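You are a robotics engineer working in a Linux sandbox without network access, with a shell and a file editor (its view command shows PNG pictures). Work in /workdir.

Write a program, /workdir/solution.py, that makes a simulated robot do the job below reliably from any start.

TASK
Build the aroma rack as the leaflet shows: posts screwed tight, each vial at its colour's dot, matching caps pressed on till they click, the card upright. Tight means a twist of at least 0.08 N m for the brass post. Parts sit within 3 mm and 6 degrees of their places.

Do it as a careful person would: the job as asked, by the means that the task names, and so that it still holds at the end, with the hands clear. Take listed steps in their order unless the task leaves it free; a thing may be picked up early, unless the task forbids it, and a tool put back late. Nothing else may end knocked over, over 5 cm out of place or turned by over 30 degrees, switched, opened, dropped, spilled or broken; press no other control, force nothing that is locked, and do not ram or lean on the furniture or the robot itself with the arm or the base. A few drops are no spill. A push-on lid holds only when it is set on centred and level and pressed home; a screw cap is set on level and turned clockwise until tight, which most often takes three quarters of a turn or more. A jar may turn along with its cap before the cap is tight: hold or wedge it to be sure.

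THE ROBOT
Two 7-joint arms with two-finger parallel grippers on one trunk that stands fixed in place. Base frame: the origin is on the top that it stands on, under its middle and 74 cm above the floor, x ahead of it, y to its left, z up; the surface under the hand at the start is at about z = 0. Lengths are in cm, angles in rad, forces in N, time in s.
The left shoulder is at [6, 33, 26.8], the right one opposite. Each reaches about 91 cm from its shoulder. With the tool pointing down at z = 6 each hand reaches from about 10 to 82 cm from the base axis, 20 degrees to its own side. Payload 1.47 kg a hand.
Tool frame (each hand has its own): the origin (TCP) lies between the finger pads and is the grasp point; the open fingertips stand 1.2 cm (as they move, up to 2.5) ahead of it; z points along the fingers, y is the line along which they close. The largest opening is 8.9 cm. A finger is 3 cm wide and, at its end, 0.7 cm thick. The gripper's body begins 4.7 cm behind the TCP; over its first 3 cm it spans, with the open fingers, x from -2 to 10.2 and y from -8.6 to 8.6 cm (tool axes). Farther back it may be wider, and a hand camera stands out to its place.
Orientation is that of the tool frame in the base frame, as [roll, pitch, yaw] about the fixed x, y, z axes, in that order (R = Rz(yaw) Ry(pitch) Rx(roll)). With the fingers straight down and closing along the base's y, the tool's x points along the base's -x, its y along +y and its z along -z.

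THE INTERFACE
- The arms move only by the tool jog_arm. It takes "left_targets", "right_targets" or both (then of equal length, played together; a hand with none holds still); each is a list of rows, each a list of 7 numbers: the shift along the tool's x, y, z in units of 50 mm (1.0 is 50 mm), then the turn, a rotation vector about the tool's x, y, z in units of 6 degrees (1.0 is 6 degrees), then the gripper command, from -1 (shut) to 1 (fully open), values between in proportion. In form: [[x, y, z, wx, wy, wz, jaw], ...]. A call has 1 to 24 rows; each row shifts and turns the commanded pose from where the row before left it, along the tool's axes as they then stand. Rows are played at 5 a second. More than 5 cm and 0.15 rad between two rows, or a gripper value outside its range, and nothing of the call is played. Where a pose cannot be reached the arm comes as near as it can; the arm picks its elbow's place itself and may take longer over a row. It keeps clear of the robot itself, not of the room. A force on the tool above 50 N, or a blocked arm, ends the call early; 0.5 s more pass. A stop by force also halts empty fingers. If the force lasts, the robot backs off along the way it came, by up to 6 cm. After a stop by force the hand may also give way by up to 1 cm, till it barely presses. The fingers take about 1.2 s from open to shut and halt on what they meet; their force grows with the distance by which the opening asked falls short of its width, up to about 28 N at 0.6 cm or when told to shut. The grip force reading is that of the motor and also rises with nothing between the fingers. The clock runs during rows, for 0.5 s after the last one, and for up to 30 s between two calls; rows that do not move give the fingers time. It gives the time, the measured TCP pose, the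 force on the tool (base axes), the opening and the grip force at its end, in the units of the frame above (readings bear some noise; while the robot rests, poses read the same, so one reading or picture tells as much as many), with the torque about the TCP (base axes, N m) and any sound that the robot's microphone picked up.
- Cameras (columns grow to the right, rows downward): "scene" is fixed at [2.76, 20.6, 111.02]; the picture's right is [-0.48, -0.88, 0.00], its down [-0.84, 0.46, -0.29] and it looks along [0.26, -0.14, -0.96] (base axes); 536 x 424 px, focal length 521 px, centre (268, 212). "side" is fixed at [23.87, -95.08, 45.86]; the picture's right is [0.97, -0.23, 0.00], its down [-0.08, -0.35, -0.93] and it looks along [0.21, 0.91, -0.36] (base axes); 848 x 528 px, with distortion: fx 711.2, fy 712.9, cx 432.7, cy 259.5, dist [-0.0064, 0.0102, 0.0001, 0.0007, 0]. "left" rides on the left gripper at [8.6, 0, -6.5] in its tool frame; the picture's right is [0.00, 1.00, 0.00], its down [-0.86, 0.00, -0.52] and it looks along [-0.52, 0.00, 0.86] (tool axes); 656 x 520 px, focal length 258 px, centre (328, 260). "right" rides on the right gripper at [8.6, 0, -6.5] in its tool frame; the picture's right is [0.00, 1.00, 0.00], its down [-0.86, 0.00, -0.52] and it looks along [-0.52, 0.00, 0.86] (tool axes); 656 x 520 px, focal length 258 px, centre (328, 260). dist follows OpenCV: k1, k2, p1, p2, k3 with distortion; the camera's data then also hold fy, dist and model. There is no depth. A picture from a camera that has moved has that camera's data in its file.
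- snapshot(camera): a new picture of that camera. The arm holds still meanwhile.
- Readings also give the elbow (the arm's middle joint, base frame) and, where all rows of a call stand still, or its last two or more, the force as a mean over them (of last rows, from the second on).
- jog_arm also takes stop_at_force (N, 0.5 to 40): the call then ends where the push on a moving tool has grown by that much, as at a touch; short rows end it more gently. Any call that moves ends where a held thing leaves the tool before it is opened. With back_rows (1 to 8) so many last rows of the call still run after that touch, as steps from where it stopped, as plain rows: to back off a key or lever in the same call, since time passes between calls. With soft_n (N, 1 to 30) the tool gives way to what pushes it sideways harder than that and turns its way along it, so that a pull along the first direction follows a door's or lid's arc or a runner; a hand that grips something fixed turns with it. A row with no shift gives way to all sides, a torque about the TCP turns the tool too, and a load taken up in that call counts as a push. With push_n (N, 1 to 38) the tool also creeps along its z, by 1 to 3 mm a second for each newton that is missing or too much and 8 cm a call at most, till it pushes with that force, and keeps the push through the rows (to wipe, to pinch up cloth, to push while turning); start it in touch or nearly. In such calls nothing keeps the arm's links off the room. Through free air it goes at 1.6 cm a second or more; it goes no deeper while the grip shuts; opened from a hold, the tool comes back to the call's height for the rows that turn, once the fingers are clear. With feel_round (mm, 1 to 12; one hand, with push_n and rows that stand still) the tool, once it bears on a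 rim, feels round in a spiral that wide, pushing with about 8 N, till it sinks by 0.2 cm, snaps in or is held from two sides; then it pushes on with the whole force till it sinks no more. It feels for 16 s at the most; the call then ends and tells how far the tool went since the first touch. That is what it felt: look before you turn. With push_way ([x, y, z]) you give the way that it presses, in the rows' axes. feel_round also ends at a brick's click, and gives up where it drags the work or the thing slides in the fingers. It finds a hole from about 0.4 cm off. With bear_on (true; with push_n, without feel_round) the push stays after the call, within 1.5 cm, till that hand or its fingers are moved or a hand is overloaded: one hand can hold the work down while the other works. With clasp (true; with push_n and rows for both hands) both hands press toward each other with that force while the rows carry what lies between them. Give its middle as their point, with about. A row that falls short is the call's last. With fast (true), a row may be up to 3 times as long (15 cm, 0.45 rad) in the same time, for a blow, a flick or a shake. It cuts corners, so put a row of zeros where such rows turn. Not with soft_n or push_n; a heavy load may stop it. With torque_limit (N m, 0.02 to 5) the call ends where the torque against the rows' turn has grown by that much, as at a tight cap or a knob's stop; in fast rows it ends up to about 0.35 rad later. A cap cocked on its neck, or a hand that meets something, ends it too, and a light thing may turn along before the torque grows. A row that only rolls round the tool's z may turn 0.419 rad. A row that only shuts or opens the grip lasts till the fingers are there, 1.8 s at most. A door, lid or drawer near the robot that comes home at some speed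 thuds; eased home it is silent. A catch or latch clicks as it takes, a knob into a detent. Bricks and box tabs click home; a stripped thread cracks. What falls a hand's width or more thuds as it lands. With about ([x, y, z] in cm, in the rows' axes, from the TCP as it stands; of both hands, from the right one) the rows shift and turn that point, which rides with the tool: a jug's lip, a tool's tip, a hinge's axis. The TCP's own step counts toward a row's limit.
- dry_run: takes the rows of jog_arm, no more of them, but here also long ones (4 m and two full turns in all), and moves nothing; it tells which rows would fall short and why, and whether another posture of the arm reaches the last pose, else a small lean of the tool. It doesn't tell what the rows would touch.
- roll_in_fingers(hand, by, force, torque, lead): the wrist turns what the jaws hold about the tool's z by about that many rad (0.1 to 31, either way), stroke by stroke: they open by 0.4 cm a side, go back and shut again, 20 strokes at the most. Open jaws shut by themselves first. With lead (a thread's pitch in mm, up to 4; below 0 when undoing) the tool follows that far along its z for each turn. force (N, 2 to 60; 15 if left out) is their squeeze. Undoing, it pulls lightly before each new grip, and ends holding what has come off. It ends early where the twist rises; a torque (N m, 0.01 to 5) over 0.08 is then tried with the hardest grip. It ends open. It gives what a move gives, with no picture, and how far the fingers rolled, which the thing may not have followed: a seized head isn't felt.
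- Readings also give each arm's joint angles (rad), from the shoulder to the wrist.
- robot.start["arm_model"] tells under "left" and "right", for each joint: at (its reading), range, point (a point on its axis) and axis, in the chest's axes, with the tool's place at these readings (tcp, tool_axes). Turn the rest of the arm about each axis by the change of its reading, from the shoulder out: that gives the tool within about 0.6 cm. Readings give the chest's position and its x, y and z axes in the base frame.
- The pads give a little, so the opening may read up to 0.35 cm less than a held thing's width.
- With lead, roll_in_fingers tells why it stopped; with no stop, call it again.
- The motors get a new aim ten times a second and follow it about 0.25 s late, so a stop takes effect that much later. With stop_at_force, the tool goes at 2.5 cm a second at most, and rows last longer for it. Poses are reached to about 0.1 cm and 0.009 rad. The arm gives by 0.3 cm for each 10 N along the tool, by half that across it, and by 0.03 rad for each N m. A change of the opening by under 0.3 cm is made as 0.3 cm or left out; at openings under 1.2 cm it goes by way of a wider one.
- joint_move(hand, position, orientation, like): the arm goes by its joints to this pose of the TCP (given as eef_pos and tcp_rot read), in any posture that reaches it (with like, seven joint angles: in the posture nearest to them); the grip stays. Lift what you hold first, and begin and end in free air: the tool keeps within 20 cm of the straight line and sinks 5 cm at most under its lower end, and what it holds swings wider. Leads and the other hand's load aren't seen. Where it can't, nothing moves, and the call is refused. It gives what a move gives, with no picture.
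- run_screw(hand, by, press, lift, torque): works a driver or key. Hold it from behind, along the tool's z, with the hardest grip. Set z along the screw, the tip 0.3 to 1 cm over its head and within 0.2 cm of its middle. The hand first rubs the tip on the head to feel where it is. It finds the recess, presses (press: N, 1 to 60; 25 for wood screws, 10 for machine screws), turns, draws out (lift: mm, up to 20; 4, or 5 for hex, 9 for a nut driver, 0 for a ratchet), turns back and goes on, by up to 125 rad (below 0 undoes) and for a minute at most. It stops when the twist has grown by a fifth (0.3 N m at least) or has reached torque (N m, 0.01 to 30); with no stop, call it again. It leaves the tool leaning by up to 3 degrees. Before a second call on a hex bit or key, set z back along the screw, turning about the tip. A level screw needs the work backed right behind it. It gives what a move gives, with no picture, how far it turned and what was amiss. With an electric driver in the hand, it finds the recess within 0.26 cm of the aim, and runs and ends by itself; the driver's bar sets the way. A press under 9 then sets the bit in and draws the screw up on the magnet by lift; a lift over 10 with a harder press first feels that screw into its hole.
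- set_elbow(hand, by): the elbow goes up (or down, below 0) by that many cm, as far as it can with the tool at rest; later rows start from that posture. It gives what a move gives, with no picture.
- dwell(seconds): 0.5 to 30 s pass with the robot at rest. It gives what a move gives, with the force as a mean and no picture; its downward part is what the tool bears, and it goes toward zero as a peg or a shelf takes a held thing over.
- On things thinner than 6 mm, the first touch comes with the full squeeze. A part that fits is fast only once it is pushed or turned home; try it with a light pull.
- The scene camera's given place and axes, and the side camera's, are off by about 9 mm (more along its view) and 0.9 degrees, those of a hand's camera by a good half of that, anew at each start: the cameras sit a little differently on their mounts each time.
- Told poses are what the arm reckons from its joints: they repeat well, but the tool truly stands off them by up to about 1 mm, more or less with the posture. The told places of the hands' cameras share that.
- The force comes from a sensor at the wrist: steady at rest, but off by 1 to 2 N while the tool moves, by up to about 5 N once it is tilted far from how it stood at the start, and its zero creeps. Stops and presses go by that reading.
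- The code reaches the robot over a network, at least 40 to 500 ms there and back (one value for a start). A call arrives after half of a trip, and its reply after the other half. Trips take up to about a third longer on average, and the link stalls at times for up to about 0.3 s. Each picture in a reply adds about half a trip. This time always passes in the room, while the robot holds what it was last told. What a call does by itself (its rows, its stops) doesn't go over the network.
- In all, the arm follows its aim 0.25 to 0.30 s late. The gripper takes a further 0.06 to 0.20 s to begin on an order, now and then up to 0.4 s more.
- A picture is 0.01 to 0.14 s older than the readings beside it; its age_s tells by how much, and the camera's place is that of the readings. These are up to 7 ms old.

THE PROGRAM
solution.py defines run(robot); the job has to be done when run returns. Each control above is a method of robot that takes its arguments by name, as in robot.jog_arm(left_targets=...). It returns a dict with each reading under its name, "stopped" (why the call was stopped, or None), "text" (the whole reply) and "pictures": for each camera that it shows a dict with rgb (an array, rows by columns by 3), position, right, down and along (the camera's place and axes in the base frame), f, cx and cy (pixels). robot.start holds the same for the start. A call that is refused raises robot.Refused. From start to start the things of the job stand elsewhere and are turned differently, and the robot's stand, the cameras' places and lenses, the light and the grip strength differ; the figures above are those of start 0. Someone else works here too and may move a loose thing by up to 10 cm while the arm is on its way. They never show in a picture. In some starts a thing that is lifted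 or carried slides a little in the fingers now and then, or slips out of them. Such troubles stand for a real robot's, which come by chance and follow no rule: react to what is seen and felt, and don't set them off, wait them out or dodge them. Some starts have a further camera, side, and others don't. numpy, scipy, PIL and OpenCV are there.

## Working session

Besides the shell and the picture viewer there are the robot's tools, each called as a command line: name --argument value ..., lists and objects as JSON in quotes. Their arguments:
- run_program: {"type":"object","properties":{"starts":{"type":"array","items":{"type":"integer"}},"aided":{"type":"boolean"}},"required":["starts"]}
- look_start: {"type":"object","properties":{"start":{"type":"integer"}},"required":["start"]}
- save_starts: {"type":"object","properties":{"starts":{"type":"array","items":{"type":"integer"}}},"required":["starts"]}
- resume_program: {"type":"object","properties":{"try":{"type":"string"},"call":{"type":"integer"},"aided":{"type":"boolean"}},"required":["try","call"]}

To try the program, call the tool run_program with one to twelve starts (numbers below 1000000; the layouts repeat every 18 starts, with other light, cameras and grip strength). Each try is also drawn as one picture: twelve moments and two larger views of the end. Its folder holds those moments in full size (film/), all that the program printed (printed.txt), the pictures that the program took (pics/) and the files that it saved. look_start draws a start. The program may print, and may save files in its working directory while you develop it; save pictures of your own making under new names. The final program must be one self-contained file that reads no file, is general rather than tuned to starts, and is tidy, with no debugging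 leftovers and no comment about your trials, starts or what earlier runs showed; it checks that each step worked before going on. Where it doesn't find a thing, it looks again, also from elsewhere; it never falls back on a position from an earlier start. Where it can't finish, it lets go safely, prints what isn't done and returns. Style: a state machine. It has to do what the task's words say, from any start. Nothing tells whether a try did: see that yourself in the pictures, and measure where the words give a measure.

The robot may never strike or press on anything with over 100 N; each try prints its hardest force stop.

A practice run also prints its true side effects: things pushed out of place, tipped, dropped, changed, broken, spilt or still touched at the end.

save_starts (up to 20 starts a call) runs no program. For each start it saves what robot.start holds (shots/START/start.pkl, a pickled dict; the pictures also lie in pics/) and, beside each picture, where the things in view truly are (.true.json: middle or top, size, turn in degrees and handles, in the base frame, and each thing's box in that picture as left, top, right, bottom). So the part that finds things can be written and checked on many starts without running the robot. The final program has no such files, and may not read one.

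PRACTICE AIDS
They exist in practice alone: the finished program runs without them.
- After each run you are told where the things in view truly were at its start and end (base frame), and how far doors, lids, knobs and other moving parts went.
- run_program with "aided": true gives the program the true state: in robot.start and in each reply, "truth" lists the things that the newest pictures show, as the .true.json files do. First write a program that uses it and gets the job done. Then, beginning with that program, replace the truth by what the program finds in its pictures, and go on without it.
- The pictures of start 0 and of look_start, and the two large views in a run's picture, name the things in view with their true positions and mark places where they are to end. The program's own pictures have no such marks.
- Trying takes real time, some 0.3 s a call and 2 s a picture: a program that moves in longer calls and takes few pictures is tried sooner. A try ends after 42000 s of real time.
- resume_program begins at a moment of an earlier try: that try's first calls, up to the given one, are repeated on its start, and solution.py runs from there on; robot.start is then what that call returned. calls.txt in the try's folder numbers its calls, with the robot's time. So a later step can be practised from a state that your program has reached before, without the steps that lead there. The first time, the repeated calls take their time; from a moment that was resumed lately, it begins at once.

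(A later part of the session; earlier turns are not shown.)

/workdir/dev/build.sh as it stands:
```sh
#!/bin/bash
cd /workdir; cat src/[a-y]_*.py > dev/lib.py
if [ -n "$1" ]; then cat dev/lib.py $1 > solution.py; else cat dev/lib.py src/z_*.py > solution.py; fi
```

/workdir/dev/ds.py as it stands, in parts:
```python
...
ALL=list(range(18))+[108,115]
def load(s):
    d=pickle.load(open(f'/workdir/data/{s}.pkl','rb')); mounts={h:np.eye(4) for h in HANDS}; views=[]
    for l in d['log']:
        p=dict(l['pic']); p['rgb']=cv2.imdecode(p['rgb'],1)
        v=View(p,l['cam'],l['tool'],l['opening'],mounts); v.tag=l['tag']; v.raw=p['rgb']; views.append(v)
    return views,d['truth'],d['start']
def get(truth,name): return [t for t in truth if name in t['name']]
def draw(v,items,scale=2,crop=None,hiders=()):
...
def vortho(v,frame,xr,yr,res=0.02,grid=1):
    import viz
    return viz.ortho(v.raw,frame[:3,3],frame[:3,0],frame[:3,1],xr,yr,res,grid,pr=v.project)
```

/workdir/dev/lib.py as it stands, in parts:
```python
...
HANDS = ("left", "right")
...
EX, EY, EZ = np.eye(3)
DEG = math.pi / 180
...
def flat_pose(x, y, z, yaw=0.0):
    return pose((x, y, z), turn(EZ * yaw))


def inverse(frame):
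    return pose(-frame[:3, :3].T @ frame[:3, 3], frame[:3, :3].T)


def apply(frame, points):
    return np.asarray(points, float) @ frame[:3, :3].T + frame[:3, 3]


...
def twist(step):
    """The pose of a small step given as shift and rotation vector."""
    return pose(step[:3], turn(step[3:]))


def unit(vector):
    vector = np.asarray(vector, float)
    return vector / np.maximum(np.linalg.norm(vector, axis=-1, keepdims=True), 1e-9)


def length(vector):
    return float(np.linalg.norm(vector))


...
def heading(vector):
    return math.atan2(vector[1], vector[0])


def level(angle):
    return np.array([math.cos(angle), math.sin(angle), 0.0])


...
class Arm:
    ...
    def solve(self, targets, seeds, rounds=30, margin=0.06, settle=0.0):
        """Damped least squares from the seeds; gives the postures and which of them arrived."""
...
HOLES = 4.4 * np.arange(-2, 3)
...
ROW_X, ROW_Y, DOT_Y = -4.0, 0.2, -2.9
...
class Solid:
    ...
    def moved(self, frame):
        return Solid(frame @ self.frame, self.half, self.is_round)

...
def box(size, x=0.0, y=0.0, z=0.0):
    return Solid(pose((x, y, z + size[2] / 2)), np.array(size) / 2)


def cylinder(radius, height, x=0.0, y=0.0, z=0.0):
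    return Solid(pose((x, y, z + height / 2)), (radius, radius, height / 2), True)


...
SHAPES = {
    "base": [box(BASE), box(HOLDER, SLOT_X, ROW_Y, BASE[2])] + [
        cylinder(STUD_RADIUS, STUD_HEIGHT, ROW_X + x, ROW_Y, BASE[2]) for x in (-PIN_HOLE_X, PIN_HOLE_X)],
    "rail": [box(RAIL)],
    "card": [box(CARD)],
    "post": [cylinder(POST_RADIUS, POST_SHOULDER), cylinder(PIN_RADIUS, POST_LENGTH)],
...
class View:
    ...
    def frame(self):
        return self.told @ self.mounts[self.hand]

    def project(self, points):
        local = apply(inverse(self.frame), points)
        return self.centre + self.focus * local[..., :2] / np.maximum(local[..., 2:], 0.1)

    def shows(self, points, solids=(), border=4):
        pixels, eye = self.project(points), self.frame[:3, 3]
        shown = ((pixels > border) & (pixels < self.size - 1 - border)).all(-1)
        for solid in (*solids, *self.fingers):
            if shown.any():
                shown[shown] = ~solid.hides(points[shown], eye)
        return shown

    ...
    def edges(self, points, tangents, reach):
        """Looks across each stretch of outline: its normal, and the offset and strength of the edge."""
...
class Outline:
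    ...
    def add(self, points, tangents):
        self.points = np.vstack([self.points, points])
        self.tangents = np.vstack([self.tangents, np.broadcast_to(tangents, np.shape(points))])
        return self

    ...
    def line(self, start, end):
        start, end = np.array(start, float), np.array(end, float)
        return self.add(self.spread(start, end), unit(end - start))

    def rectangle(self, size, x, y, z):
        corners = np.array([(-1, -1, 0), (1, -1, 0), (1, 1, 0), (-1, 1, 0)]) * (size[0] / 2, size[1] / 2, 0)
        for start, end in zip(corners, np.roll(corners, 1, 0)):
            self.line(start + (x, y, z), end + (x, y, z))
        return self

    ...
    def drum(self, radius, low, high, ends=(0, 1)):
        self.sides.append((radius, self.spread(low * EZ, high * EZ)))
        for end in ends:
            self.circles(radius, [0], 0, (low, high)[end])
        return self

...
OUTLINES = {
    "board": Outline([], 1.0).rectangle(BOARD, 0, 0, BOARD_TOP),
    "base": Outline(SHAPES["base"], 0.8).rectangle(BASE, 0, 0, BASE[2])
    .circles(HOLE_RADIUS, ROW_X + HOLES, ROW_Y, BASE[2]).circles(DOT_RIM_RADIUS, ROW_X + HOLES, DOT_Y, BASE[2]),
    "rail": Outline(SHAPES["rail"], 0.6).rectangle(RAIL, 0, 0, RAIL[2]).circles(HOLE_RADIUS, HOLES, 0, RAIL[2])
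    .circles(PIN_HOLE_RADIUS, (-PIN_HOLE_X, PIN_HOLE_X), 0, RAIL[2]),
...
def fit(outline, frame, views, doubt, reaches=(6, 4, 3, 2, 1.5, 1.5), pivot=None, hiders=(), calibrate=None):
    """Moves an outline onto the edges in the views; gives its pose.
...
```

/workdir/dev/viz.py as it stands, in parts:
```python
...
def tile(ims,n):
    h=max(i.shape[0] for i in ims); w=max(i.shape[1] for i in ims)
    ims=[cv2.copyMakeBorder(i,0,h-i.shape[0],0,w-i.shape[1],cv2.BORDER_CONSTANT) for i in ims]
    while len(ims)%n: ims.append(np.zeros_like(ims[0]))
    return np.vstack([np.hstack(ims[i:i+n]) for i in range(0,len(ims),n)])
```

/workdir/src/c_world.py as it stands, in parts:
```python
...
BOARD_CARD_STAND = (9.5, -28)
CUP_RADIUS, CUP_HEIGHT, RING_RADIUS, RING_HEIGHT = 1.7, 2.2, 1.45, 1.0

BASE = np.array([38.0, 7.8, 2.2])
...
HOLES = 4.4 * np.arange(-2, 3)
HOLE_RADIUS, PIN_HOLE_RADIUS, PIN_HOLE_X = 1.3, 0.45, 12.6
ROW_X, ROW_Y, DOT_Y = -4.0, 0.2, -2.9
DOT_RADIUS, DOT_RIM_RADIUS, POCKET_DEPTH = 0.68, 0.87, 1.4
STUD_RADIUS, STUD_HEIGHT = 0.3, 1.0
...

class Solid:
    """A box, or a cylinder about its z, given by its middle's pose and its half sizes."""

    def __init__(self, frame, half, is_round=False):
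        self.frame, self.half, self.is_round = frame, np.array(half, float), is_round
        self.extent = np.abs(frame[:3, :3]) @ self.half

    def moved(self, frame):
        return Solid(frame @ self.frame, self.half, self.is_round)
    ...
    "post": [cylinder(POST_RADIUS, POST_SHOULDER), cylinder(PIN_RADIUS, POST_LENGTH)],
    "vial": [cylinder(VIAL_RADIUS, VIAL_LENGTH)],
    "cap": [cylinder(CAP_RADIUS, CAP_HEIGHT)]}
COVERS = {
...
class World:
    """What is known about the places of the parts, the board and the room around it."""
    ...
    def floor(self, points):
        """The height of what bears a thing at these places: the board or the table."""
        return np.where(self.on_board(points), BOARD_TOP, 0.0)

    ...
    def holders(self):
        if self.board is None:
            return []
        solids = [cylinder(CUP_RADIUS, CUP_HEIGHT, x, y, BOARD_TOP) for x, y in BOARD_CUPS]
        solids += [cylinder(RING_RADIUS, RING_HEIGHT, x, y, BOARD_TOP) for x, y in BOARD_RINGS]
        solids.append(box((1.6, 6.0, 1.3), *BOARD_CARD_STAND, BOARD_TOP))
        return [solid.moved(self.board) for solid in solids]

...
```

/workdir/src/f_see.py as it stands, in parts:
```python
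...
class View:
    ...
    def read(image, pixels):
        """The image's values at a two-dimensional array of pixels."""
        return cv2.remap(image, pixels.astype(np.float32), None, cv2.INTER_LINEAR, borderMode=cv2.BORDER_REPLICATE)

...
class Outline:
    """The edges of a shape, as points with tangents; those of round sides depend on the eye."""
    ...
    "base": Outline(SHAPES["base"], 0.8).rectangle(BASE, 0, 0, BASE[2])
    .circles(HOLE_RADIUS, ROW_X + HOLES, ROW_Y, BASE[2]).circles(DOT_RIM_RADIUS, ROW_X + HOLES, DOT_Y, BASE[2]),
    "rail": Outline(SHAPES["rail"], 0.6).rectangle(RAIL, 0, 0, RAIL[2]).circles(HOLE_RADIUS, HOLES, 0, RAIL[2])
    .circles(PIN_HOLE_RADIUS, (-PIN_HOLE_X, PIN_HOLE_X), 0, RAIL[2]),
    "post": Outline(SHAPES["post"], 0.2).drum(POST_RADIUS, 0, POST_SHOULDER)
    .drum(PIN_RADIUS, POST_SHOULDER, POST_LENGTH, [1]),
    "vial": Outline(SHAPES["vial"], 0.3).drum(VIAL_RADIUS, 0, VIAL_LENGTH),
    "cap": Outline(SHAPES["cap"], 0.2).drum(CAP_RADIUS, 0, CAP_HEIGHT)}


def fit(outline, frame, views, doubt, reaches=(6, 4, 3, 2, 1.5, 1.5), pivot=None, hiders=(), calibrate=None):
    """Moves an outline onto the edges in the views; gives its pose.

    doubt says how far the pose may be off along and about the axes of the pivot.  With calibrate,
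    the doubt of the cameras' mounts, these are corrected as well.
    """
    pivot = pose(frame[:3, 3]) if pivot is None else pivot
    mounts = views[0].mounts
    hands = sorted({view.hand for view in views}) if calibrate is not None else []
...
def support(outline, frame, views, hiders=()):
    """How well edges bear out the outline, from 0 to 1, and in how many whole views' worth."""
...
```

View /workdir/v/a.png

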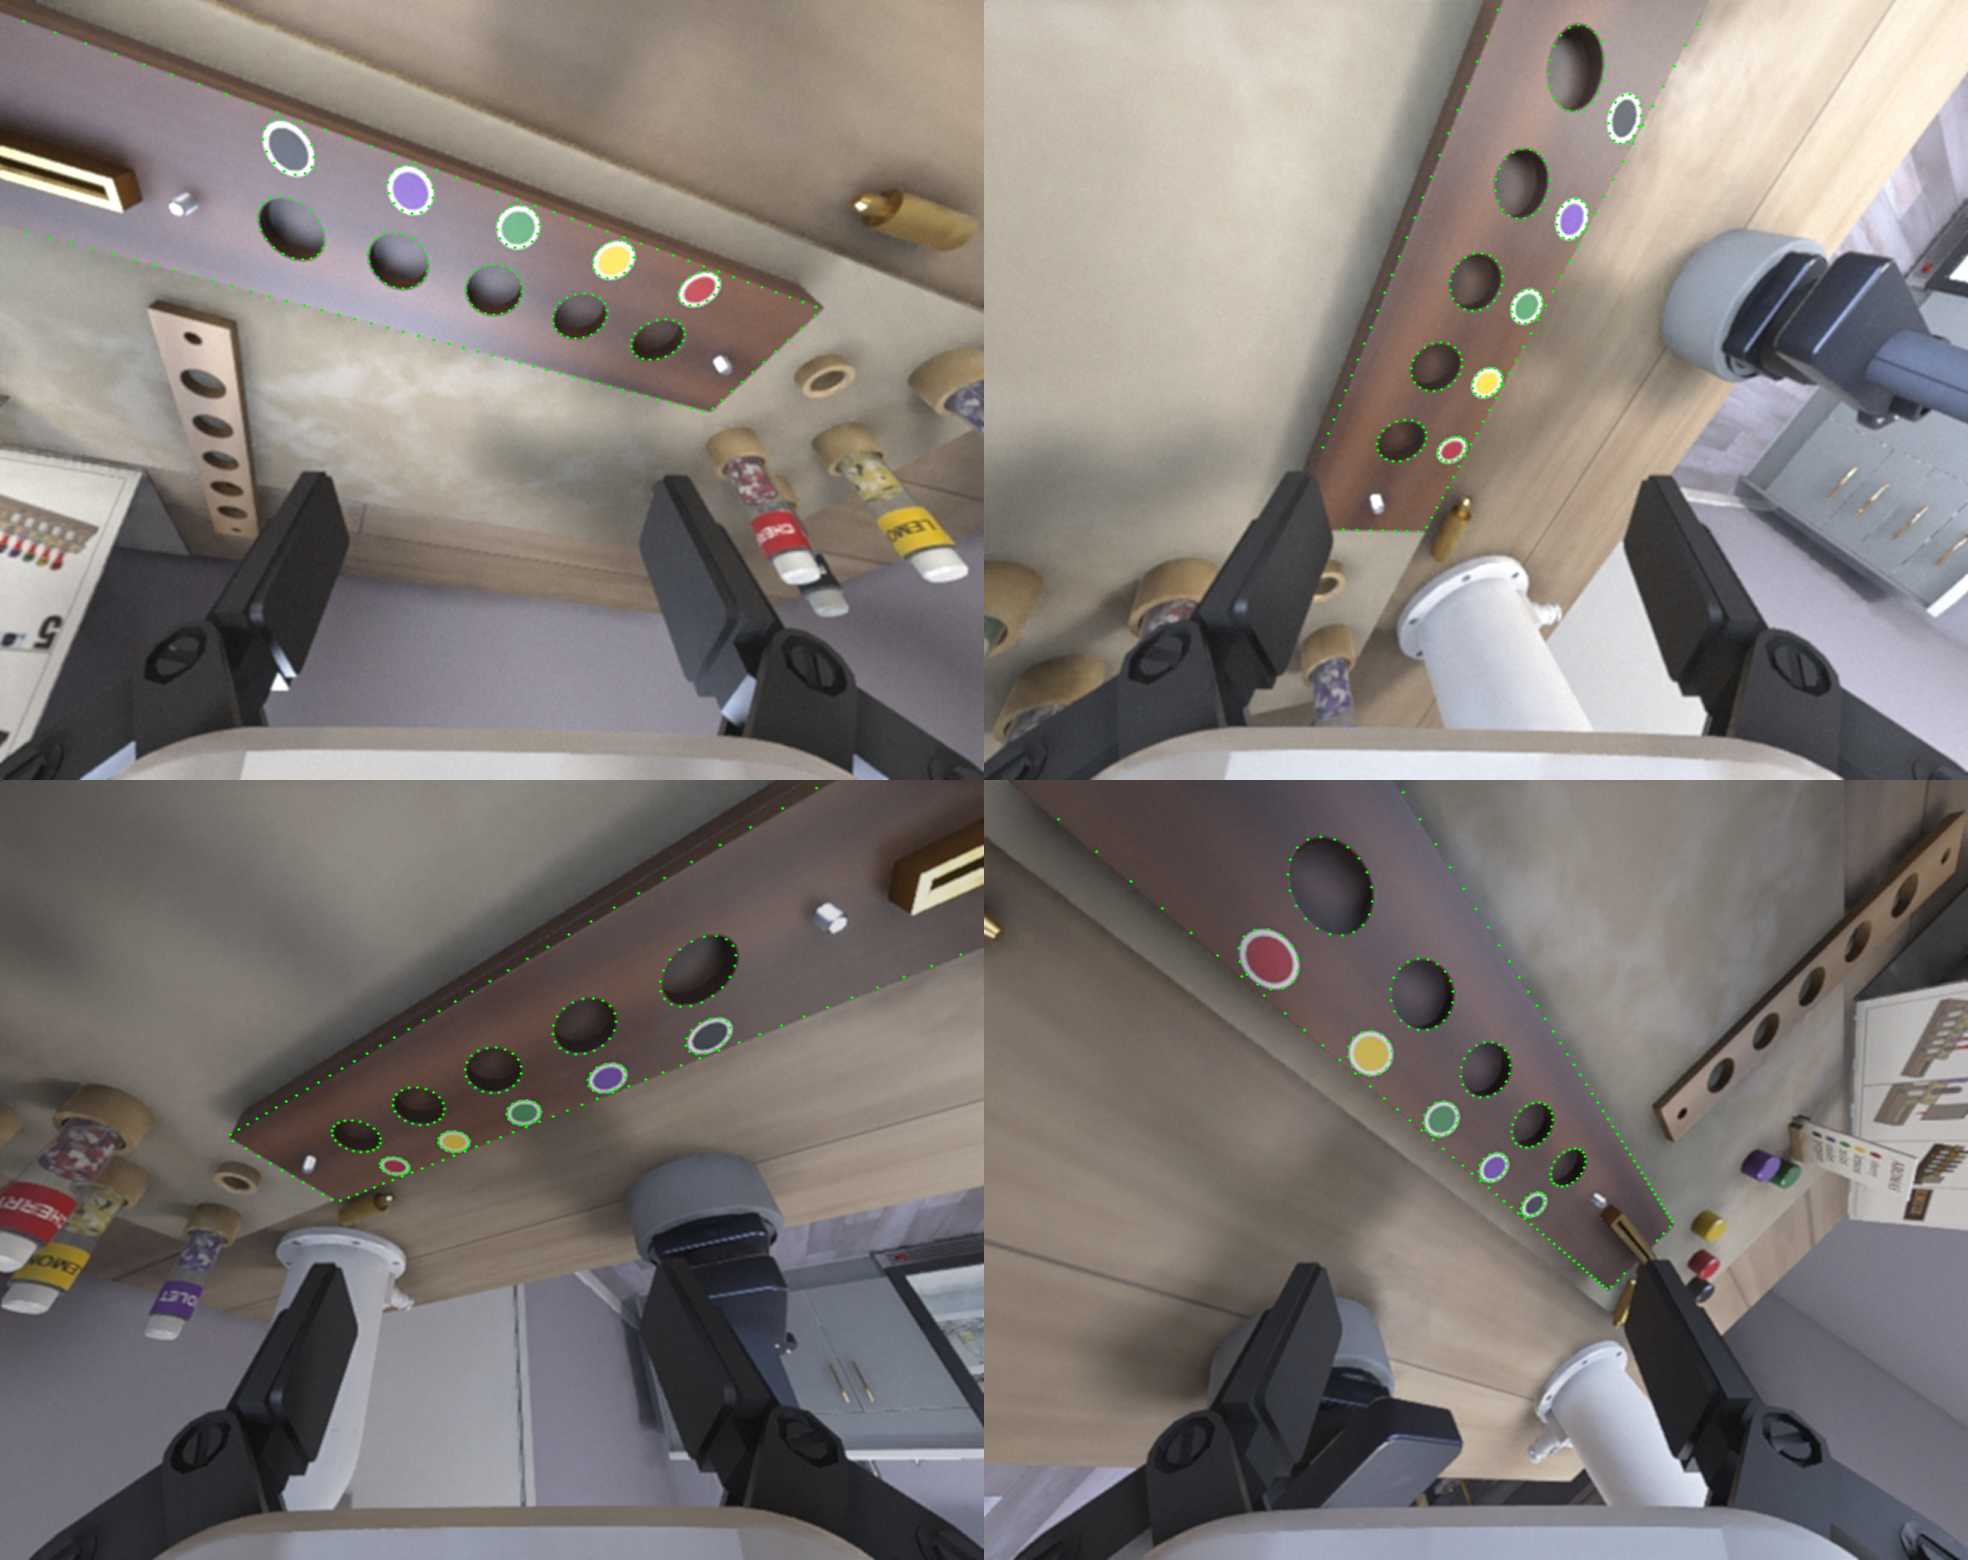

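```bash
cd /workdir && cat > dev/geo.py <<'EOF'
from ds import *
def gfit(build,x0,sig,views,reaches=(4,3,2,2,1.5,1.5,1.5),hiders=()):
    """build(x)->(outline,frame); may set mounts/focus as side effect. point counts must stay."""
    x=np.array(x0,float); sig=np.array(sig,float)
    def allpts(o,f,v):
        pts,tan=[o.points],[o.tangents]; eye=apply(inverse(f),v.frame[:3,3])
        for radius,axis in o.sides:
            for side in(-1,1):
                pts.append(axis+radius*level(heading(eye)+side*math.acos(min(1,radius/length(eye[:2]))))); tan.append(np.tile(EZ,(len(axis),1)))
        return apply(f,np.vstack(pts)),np.vstack(tan)@f[:3,:3].T
    for reach in reaches:
        o,f=build(x); rec=[]
        for v in views:
            P,T=allpts(o,f,v); m=v.shows(P,[*hiders,*(s.moved(f) for s in o.solids)])
            if m.sum()<4: continue
            n,off,st=v.edges(P[m],T[m],reach); rec.append((v,m,n,off,st,v.project(P[m])))
        J=[]
        for i in range(len(x)):
            y=x.copy(); h=sig[i]*1e-3; y[i]+=h; o2,f2=build(y)
            J.append(np.concatenate([((v.project(allpts(o2,f2,v)[0][m])-u)*n).sum(1)/h for v,m,n,off,st,u in rec]))
        J=np.array(J).T; off=np.concatenate([r[3] for r in rec]); st=np.concatenate([r[4] for r in rec])
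        w=st/(1+(2*off/reach)**2)/(0.6*reach)**2
        H=J.T@(w[:,None]*J)+np.diag(sig**-2)
        x=x+np.linalg.solve(H,J.T@(w*off)-(x-x0)/sig**2)
    build(x)
    return x,np.sqrt((w*off**2).sum()/w.sum())
class O(Outline):
    def spread(self,a,b): return a+(np.arange(self.n)[:,None]+0.5)/self.n*(b-a)
    n=16
    def circles(self,radius,xs,y,z):
        out=np.array([level(a) for a in np.arange(20)*2*math.pi/20])
        for x in xs: self.add(radius*out+(x,y,z),np.cross(EZ,out))
        return self
MD=np.array([0.3,0.3,0.8,0.01,0.01,0.01])
def calibrated(s):
    views,truth,_=load(s); t=get(truth,'base')[0]
    F=flat_pose(*t['centre'][:2],t['centre'][2]-1.7,t['yaw']*DEG)
    flat=t['tilt']==0
    F=fit(OUTLINES['base'],F,views,np.array([1,1,0.3,0.05,0.05,0.1]),(16,12,10,8,6,4,3,2,2,1.5,1.5),calibrate=MD)
    return views,truth,F
if __name__=='__main__':
  R=[]
  for s in (2,3,4,5,9,10,12,14,17,108):
    views,truth,F=calibrated(s); m=views[0].mounts; m0={h:m[h].copy() for h in HANDS}; f0=views[0].focus
    def build(x):
        rx,ry,hr,dy,dz,ro,ri,L,W,zt,df=x[:11]
        o=O(SHAPES['base'],1).rectangle((L,W),0,0,2.2+zt).circles(hr,rx+HOLES,ry,2.2).circles(ro,rx+HOLES,dy,2.2+dz).circles(ri,rx+HOLES,dy,2.2+dz)
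        for v in views: v.focus=f0+df
        for i,h in enumerate(HANDS): m[h]=m0[h]@twist(x[17+6*i:23+6*i])
        return o,F@twist(x[11:17])
    x,r=gfit(build,np.array([ROW_X,ROW_Y,1.3,DOT_Y,0,0.87,0.68,38,7.8,0,0]+[0]*18),[.1]*10+[2]+[.3]*3+[.02]*3+list(MD)*2,views)
    G=F@twist(x[11:17]); print(s,np.round(x[:11],3).tolist(),G[:3,3],G[:2,2]/DEG,round(r,2)); R.append(x[:11])
  print(np.mean(R,0).round(3).tolist())
EOF
cd dev && python geo.py
```

```text
2 [-3.984, 0.293, 1.259, -2.808, 0.077, 0.883, 0.633, 37.993, 7.799, 0.003, -0.572] [20.44  2.2   1.02] [-0.09  0.06] 0.46
3 [-3.995, 0.3, 1.266, -2.816, 0.067, 0.871, 0.652, 37.98, 7.801, -0.007, 0.089] [20.41  2.23  0.94] [0.01 0.02] 0.37
4 [-4.009, 0.291, 1.251, -2.817, 0.051, 0.883, 0.637, 38.01, 7.789, -0.013, 0.085] [18.88 -3.26  0.92] [0.32 0.01] 0.39
5 [-4.025, 0.295, 1.266, -2.808, 0.069, 0.876, 0.646, 38.025, 7.803, -0.006, -0.171] [20.38 -7.86  0.95] [0.11 0.01] 0.38
9 [-3.992, 0.292, 1.272, -2.808, 0.064, 0.871, 0.651, 37.963, 7.792, -0.001, 0.317] [20.41  2.23  0.97] [0.23 0.03] 0.36
10 [-4.007, 0.294, 1.269, -2.808, 0.067, 0.869, 0.65, 37.964, 7.779, 0.011, -0.314] [20.43  2.15  0.9 ] [-0.26 -0.01] 0.45
12 [-3.939, 0.296, 1.266, -2.82, 0.031, 0.852, 0.662, 37.88, 7.797, -0.024, 1.095] [19.54 -6.8   0.9 ] [ 0.12 -0.09] 0.55
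14 [-3.986, 0.294, 1.26, -2.816, 0.066, 0.874, 0.648, 37.968, 7.791, -0.008, 0.098] [19.29  1.13  0.93] [ 0.04 -0.11] 0.4
17 [-4.03, 0.28, 1.257, -2.814, 0.073, 0.875, 0.634, 37.963, 7.794, 0.013, -0.594] [20.37  2.15  0.96] [-0.13 -0.1 ] 0.53
108 [-3.992, 0.279, 1.268, -2.799, 0.066, 0.87, 0.655, 37.999, 7.784, 0.006, -0.559] [22.79  6.3   0.99] [-0.07 -0.07] 0.33
[-3.996, 0.291, 1.264, -2.811, 0.063, 0.872, 0.647, 37.975, 7.793, -0.003, -0.053]
```

```bash
cd /workdir && sed -i 's/^ROW_X, ROW_Y, DOT_Y = .*/ROW_X, ROW_Y, DOT_Y, DOT_Z = -4.0, 0.3, -2.81, 2.265/; s/^HOLE_RADIUS, PIN_HOLE_RADIUS, PIN_HOLE_X = 1.3,/HOLE_RADIUS, PIN_HOLE_RADIUS, PIN_HOLE_X = 1.27,/; s/^DOT_RADIUS, DOT_RIM_RADIUS, POCKET_DEPTH = 0.68,/DOT_RADIUS, DOT_RIM_RADIUS, POCKET_DEPTH = 0.65,/' src/c_world.py && python - <<'EOF'
p='src/f_see.py'; s=open(p).read()
s=s.replace(".circles(DOT_RIM_RADIUS, ROW_X + HOLES, DOT_Y, BASE[2]),",".circles(DOT_RIM_RADIUS, ROW_X + HOLES, DOT_Y, DOT_Z)\n    .circles(DOT_RADIUS, ROW_X + HOLES, DOT_Y, DOT_Z),")
open(p,'w').write(s)
EOF
dev/build.sh dev/p4.py; cat > dev/t8.py <<'EOF'
from geo import *
def side(v,c,axis,xr,yr,res):
    # plane through axis, facing camera
    ax=unit(axis); n=v.frame[:3,3]-c; ex=unit(np.cross(ax,n))
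    F=np.eye(4); F[:3,0]=ex; F[:3,1]=-ax; F[:3,3]=c
    return vortho(v,F,xr,yr,res)
def best(views,c,axis,k=1,flat=1):
    sc=[]
    for v in views:
        n=v.frame[:3,3]-c; ok=v.shows(np.array([c,c+axis*3]),border=30).all()
        sc.append(ok*(1-abs(unit(n)@unit(axis)))**flat/apply(inverse(v.frame),c)[2])
    return [views[i] for i in np.argsort(sc)[::-1][:k]]
ims=[]
for s in (108,3):
    views,truth,F=calibrated(s)
    c=np.array(get(truth,'cherry')[0]['centre']); c[2]=0.9
    ims+=[side(v,c,EZ,(-2.5,2.5),(-11,1.5),0.02) for v in best(views,c+5*EZ,EZ)]
    c=np.array(get(truth,'yellow')[0]['centre']); c[2]=0.9
    a=[side(v,c,EZ,(-2.5,2.5),(-3,1),0.02) for v in best(views,c,EZ)]
    c=apply(F,(ROW_X+12.6,ROW_Y,2.2)); a+=[side(v,c,EZ,(-2.5,2.5),(-3,1),0.02) for v in best(views,c,EZ,2)]
    ims.append(np.vstack(a))
    for t in get(truth,'post'):
        c=np.array(t['centre']); ax=EZ if t['tilt']<10 else level((t['yaw']+90)*DEG)
        print(t)
        if t['tilt']>10:
            Fp=flat_pose(*c,0); ims+=[vortho(v,Fp,(-3,3),(-4,4),0.02) for v in best(views,c,EX,1,0)]
        else: ims+=[side(v,c-2.8*ax,ax,(-2.5,2.5),(-7,1.5),0.02) for v in best(views,c,ax)]
cv2.imwrite('/workdir/v/a.png',tile(ims,8)[:, :1990])
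EOF
cd dev; python t8.py
```

```text
{'name': 'brass post', 'centre': [19.1, 32.6, 1.7], 'size': [1.6, 1.6, 5.6], 'yaw': 119.0, 'tilt': 90, 'foot_top_z': [0.7, 2.6]}
{'name': 'brass post', 'centre': [23.6, -17.0, 3.7], 'size': [1.6, 1.6, 5.6], 'yaw': -91.0, 'tilt': 0, 'foot_top_z': [0.9, 6.5]}
{'name': 'brass post', 'centre': [12.8, 24.7, 1.1], 'size': [1.6, 1.6, 5.6], 'yaw': -145.0, 'tilt': 103, 'foot_top_z': [-0.3, 2.5]}
{'name': 'brass post', 'centre': [21.3, -19.5, 1.7], 'size': [1.6, 1.6, 5.6], 'yaw': 150.0, 'tilt': 90, 'foot_top_z': [0.9, 2.5]}
```

View /workdir/v/a.png

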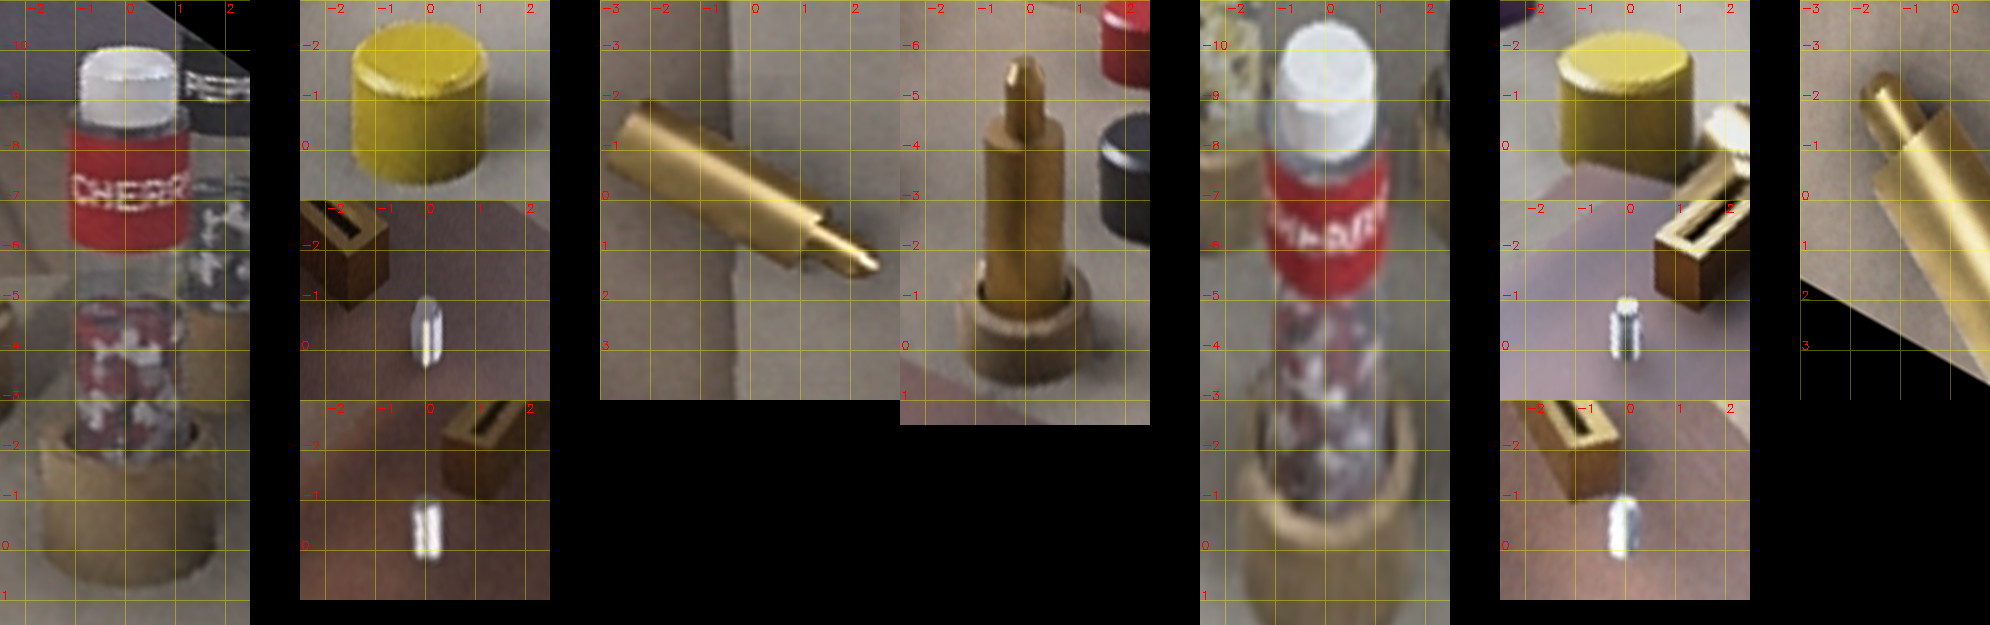

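```bash
cd /workdir && cat > dev/t9.py <<'EOF'
from geo import *
R={}
def rec(k,x): R.setdefault(k,[]).append(x)
for s in (2,3,4,5,9,10,12,14,17,108,6,15):
    views,truth,F=calibrated(s)
    near=lambda c,d=27:[v for v in views if length(v.frame[:3,3]-c)<d]
    def holder(x):
        hx,hy,L,W,H,l,w=x
        o=O([box((L,W,H),hx,hy,2.2)],1); o.n=10; o.rectangle((L,W),hx,hy,2.2+H).rectangle((l,w),hx,hy,2.2+H).rectangle((L,W),hx,hy,2.2)
        return o,F
    rec('holder',gfit(holder,np.array([14.4,0.3,8,1.1,1.2,7.3,0.45]),[.2]*7,near(apply(F,(14,0,3)),33),(3,2,2,1.5,1.5))[0])
    t=get(truth,'rail')[0]
    def rail(x):
        L,W,hr,pr,px,py,hy=x[:7]
        o=O(SHAPES['rail'],1).rectangle((L,W),0,0,0.9).circles(hr,HOLES,hy,0.9).circles(pr,(-px,px),py,0.9)
        return o,flat_pose(*t['centre'][:2],0.9,t['yaw']*DEG)@twist(x[7:])
    if t['tilt']==0:
        x=gfit(rail,np.array([28,4,1.27,0.45,12.6,0,0]+[0]*6),[.1]*7+[.2,.2,.2,.01,.01,.02],near(t['centre'],36))[0]; x[5:7]=abs(x[5:7]); rec('rail',x)
    for name in ('red vial','green vial','yellow'):
        t=get(truth,name)[0]
        def cap(x):
            r,h,rt,ht=x[:4]
            o=O([cylinder(r,h)],1); o.n=6; o.drum(r,0,h).circles(rt,[0],0,ht)
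            return o,flat_pose(t['centre'][0]+x[4],t['centre'][1]+x[5],0.9)
        rec('cap',gfit(cap,np.array([1.35,1.7,1.15,1.85,0,0]),[.1]*6,near(t['centre'],36),(2,2,1.5,1.5,1))[0])
    for name in ('cherry','mint','violet'):
        t=get(truth,name)[0]
        def vial(x):
            sr,s0,s1,br,b0,b1,cr,ch=x[:8]
            o=O([cylinder(br,b1),cylinder(sr,s1),cylinder(cr,ch)],1); o.n=6; o.drum(sr,s0,s1).drum(br,b0,b1).drum(cr,0,ch)
            return o,flat_pose(t['centre'][0]+x[8],t['centre'][1]+x[9],0.9)
        rec('vial',gfit(vial,np.array([0.97,8.7,9.6,1.21,6.3,8.5,1.72,2.2,0,0]),[.15]*10,near(t['centre'],36),(2,2,1.5,1.5,1))[0])
    t=get(truth,'card')[0]
    def card(x):
        w,h,L,W,H=x[:5]
        o=O([box((w,0.3,h)),box((L,W,H))],1); o.n=8
        o.line((-w/2,0,H),(-w/2,0,h)).line((w/2,0,H),(w/2,0,h)).line((-w/2,0,h),(w/2,0,h)).rectangle((L,W),0,0,H).rectangle((L,W),0,0,0)
        return o,flat_pose(*t['centre'][:2],0.9,t['yaw']*DEG)@twist(x[5:])
    rec('card',gfit(card,np.array([7,9,6.5,1.5,1.2]+[0]*6),[.1,.1,.5,.3,.3,.1,.1,.01,.02,.02,.02],near(t['centre'],40),(5,4,3,2,2,1.5))[0])
    for t in get(truth,'post'):
        if t['tilt']<5:
            def post(x):
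                r,h,pr,ph,rr,rh=x[:6]
                o=O([cylinder(r,h),cylinder(pr,ph),cylinder(rr,rh)],1); o.n=8; o.drum(r,rh,h,[1]).drum(pr,h,ph,[]).drum(rr,0,rh)
                return o,flat_pose(t['centre'][0]+x[6],t['centre'][1]+x[7],0.9)
            rec('post',gfit(post,np.array([.8,4.2,.4,5.2,1.3,1.0,0,0]),[.15,.15,.1,.001,.1,.1,.1,.1],near(t['centre'],36),(2,2,1.5,1.5,1))[0])
for k,v in R.items(): print(k,len(v),np.median(v,0).round(3).tolist(),'\n    ',np.std(v,0))
ims=[]
t=get(truth,'card')[0]; c=np.array(t['centre'])
ims=[draw(v,[],4,(c,480)) for v in views if v.shows(c[None],border=40)[0] and length(v.frame[:3,3]-c)<36][:4]
cv2.imwrite('/workdir/v/a.png',tile(ims,4))
EOF
cd dev; python t9.py
```

```text
holder 12 [14.358, 0.299, 7.937, 1.175, 1.174, 7.292, 0.322] 
     [0.04 0.01 0.06 0.04 0.02 0.07 0.03]
rail 10 [27.973, 3.973, 1.28, 0.418, 12.596, 0.008, 0.006, 0.013, 0.013, 0.087, -0.0, -0.0, -0.001] 
     [0.02 0.01 0.01 0.02 0.02 0.   0.01 0.04 0.06 0.06 0.   0.   0.01]
cap 36 [1.32, 1.754, 1.329, 1.803, -0.006, -0.009] 
     [0.01 0.07 0.02 0.08 0.07 0.07]
vial 36 [0.959, 8.699, 9.639, 1.212, 6.329, 8.521, 1.717, 2.26, 0.002, 0.005] 
     [0.01 0.05 0.05 0.01 0.04 0.05 0.01 0.05 0.04 0.05]
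card 12 [6.998, 9.064, 5.991, 1.483, 1.182, -0.009, 0.001, 0.003, -0.015, 0.001, 0.004] 
     [0.04 0.04 0.17 0.05 0.1  0.05 0.07 0.   0.01 0.01 0.01]
post 2 [0.778, 4.271, 0.378, 5.2, 1.319, 1.058, 0.003, -0.03] 
     [0.   0.01 0.03 0.   0.   0.01 0.05 0.05]
```

View /workdir/v/a.png

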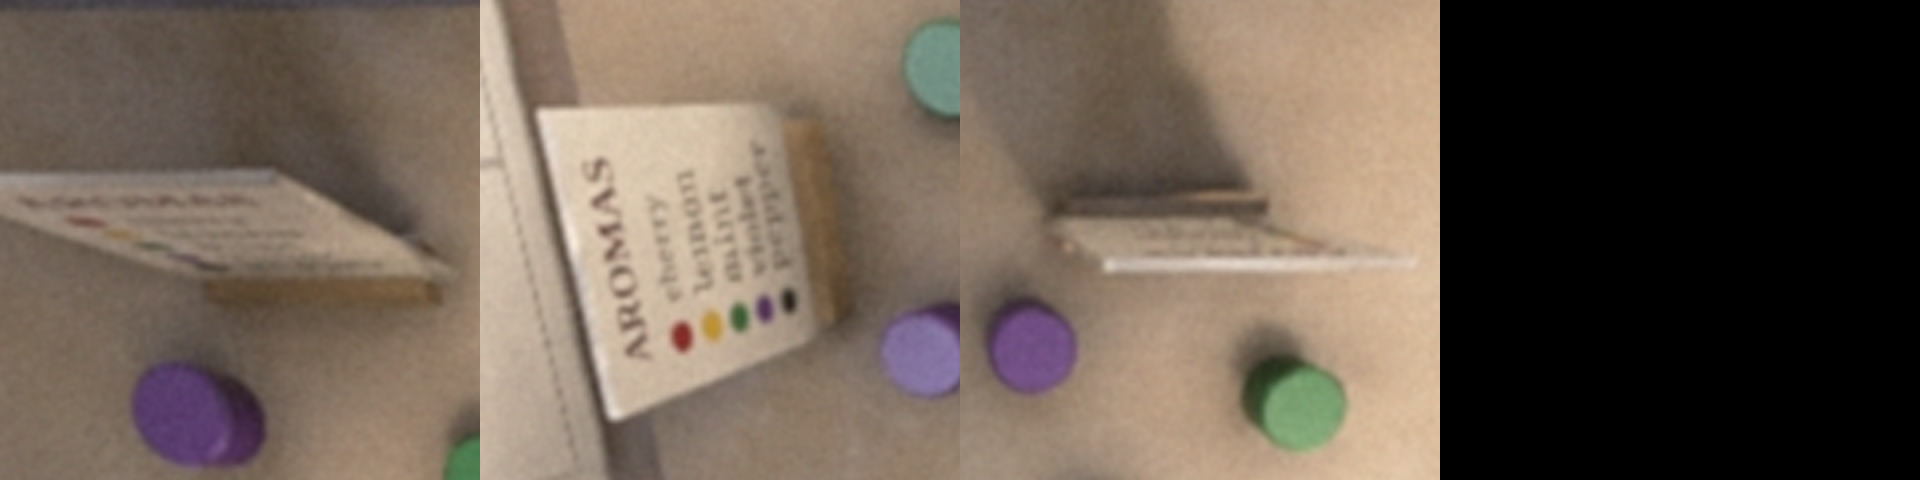

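```bash
cd /workdir && python - <<'EOF'
p='src/c_world.py'; s=open(p).read()
old=s[s.index('CUP_RADIUS, CUP_HEIGHT'):s.index('class Solid')]
new='''CUP_RADIUS, CUP_HEIGHT, RING_RADIUS, RING_HEIGHT = 1.72, 2.2, 1.33, 1.0
CARD_STAND = np.array([1.5, 6.0, 1.2])

BASE = np.array([38.0, 7.8, 2.2])
RAIL = np.array([28.0, 4.0, 0.9])
CARD = np.array([7.0, 0.3, 9.0])
HOLES = 4.4 * np.arange(-2, 3)
HOLE_RADIUS, PIN_HOLE_RADIUS, PIN_HOLE_X = 1.275, 0.42, 12.6
ROW_X, ROW_Y, DOT_Y, DOT_Z = -4.0, 0.3, -2.81, 2.265
DOT_RADIUS, DOT_RIM_RADIUS, POCKET_DEPTH = 0.65, 0.87, 1.4
STUD_RADIUS, STUD_HEIGHT = 0.3, 1.0
SLOT_X, HOLDER, SLOT = 14.38, np.array([7.96, 1.18, 1.18]), np.array([7.3, 0.34])
POST_RADIUS, POST_SHOULDER, PIN_RADIUS, PIN_TOP, POST_LENGTH = 0.79, 4.2, 0.385, 5.2, 5.6
VIAL_RADIUS, BAND, STOPPER_RADIUS, STOPPER, VIAL_LENGTH = 1.21, (6.28, 8.48), 0.96, (8.65, 9.6), 9.7
CAP_RADIUS, CAP_RIM, CAP_HEIGHT = 1.33, 1.74, 1.85
COLOURS = ("red", "yellow", "green", "purple", "black")


'''
s=s.replace(old,new)
s=s.replace("box((1.6, 6.0, 1.3), *BOARD_CARD_STAND","box(CARD_STAND, *BOARD_CARD_STAND")
s=s.replace('"vial": [cylinder(VIAL_RADIUS, VIAL_LENGTH)],','"vial": [cylinder(VIAL_RADIUS, BAND[1]), cylinder(STOPPER_RADIUS, STOPPER[1])],')
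s=s.replace('"cap": [cylinder(CAP_RADIUS, CAP_HEIGHT)]}','"cap": [cylinder(CAP_RADIUS, CAP_RIM)]}')
open(p,'w').write(s)
p='src/f_see.py'; s=open(p).read()
old=s[s.index('    "post": Outline('):s.index('def fit(')]
new='''    "post": Outline(SHAPES["post"], 0.2).drum(POST_RADIUS, 0, POST_SHOULDER)
    .drum(PIN_RADIUS, POST_SHOULDER, PIN_TOP, []).circles(0.2, [0], 0, POST_LENGTH),
    "vial": Outline(SHAPES["vial"], 0.2).drum(VIAL_RADIUS, *BAND).drum(STOPPER_RADIUS, *STOPPER),
    "cap": Outline(SHAPES["cap"], 0.2).drum(CAP_RADIUS, 0, CAP_RIM)}


'''
s=s.replace(old,new)
open(p,'w').write(s)
EOF
dev/build.sh dev/p4.py; cat > dev/mk.py <<'EOF'
from geo import *
for s in ALL:
    views,truth,F=calibrated(s)
    print(s,F[:3,3],F[:2,2]/DEG,get(truth,'base')[0]['centre'],round(support(OUTLINES['base'],F,views)[0],2),end=' | ')
    pickle.dump((views[0].mounts,F),open(f'/workdir/data/{s}.cal','wb'))
EOF
cat >> dev/ds.py <<'EOF'
def loadcal(s):
    views,truth,start=load(s); m,F=pickle.load(open(f'/workdir/data/{s}.cal','rb')); views[0].mounts.update(m)
    w=World(); b=get(truth,'board')[0]; w.board=flat_pose(*b['centre'][:2],0,(b['yaw']+90)*DEG); w.base.pose=F
    return views,truth,w,start
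EOF
cat > dev/t10.py <<'EOF'
from ds import *
rows=[]
for s in ALL:
    views,truth,w,_=loadcal(s); views=[v for v in views if v.tag=='survey']
    ims=[]
    xs=np.arange(-10,66,0.125); ys=np.arange(-60,56,0.125)
    G=np.stack(np.meshgrid(xs,ys,indexing='ij'),-1); G=np.dstack([G,np.zeros(G.shape[:2])]); G[...,2]=w.floor(G)+0.8
    acc=[];W=[]
    for v in views:
        uv=v.project(G); ok=(uv[...,0]>3)&(uv[...,0]<652)&(uv[...,1]>3)&((uv[...,1]<300)|((abs(uv[...,0]-328)<70)&(uv[...,1]<440)))
        d=v.frame[:3,3]-G; ok&=d[...,2]/np.linalg.norm(d,axis=-1)>0.66
        im=v.read(v.rgb,uv); im[~ok]=np.nan; acc.append(im)
    import warnings; warnings.simplefilter('ignore')
    m=np.nan_to_num(np.nanmedian(np.array(acc),0))
    rows.append(cv2.resize((m[::-1,::-1,::-1]*255).astype(np.uint8),None,fx=0.53,fy=0.53,interpolation=cv2.INTER_AREA))
    cv2.putText(rows[-1],str(s),(5,20),0,0.7,(255,255,255),2)
cv2.imwrite('/workdir/v/a.jpg',tile(rows,4))
EOF
cd dev; python mk.py; python t10.py
```

```text
0 [22.73  6.36  0.92] [ 0.13 -0.03] [22.7, 6.3, 2.6] 0.81 | 1 [15.09  0.37  0.95] [-0.11  0.1 ] [15.1, 0.4, 2.6] 0.75 | 2 [20.44  2.19  1.02] [0.06 0.02] [20.4, 2.2, 2.6] 0.75 | 3 [20.4   2.22  0.94] [0.19 0.02] [20.4, 2.2, 2.6] 0.82 | 4 [18.87 -3.25  0.92] [0.43 0.01] [18.9, -3.2, 2.6] 0.79 | 5 [20.37 -7.84  0.95] [0.27 0.03] [20.4, -7.8, 2.6] 0.8 | 6 [12.22 -0.96  0.75] [-7.92 -0.1 ] [12.0, -1.0, 2.4] 0.79 | 7 [15.66 -6.92  0.64] [-4.21  0.14] [15.6, -6.8, 2.3] 0.77 | 8 [15.48  3.7   0.89] [ 0.05 -0.04] [15.5, 3.7, 2.6] 0.79 | 9 [20.4   2.22  0.98] [0.32 0.03] [20.4, 2.2, 2.6] 0.82 | 10 [20.43  2.16  0.91] [-0.09  0.01] [20.4, 2.2, 2.6] 0.78 | 11 [19.05 -2.02  0.86] [-3.79 -0.13] [18.9, -2.1, 2.6] 0.74 | 12 [19.54 -6.87  0.89] [ 0.28 -0.08] [19.5, -6.9, 2.6] 0.71 | 13 [13.97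  0.25  0.09] [ 0.01 -0.04] [14.0, 0.3, 1.7] 0.84 | 14 [19.27  1.11  0.92] [ 0.25 -0.14] [19.3, 1.1, 2.6] 0.79 | 15 [21.13  7.58  0.96] [ 0.03 -0.  ] [21.1, 7.5, 2.6] 0.83 | 16 [13.87  4.6   0.04] [-0.03 -0.05] [13.9, 4.6, 1.7] 0.8 | 17 [20.35  2.18  0.97] [ 0.06 -0.04] [20.4, 2.2, 2.6] 0.7 | 108 [22.79  6.31  0.99] [ 0.04 -0.05] [22.7, 6.3, 2.6] 0.8 | 115 [15.73 -6.82  0.64] [-4.12 -0.03] [15.6, -6.8, 2.3] 0.83 | 
```

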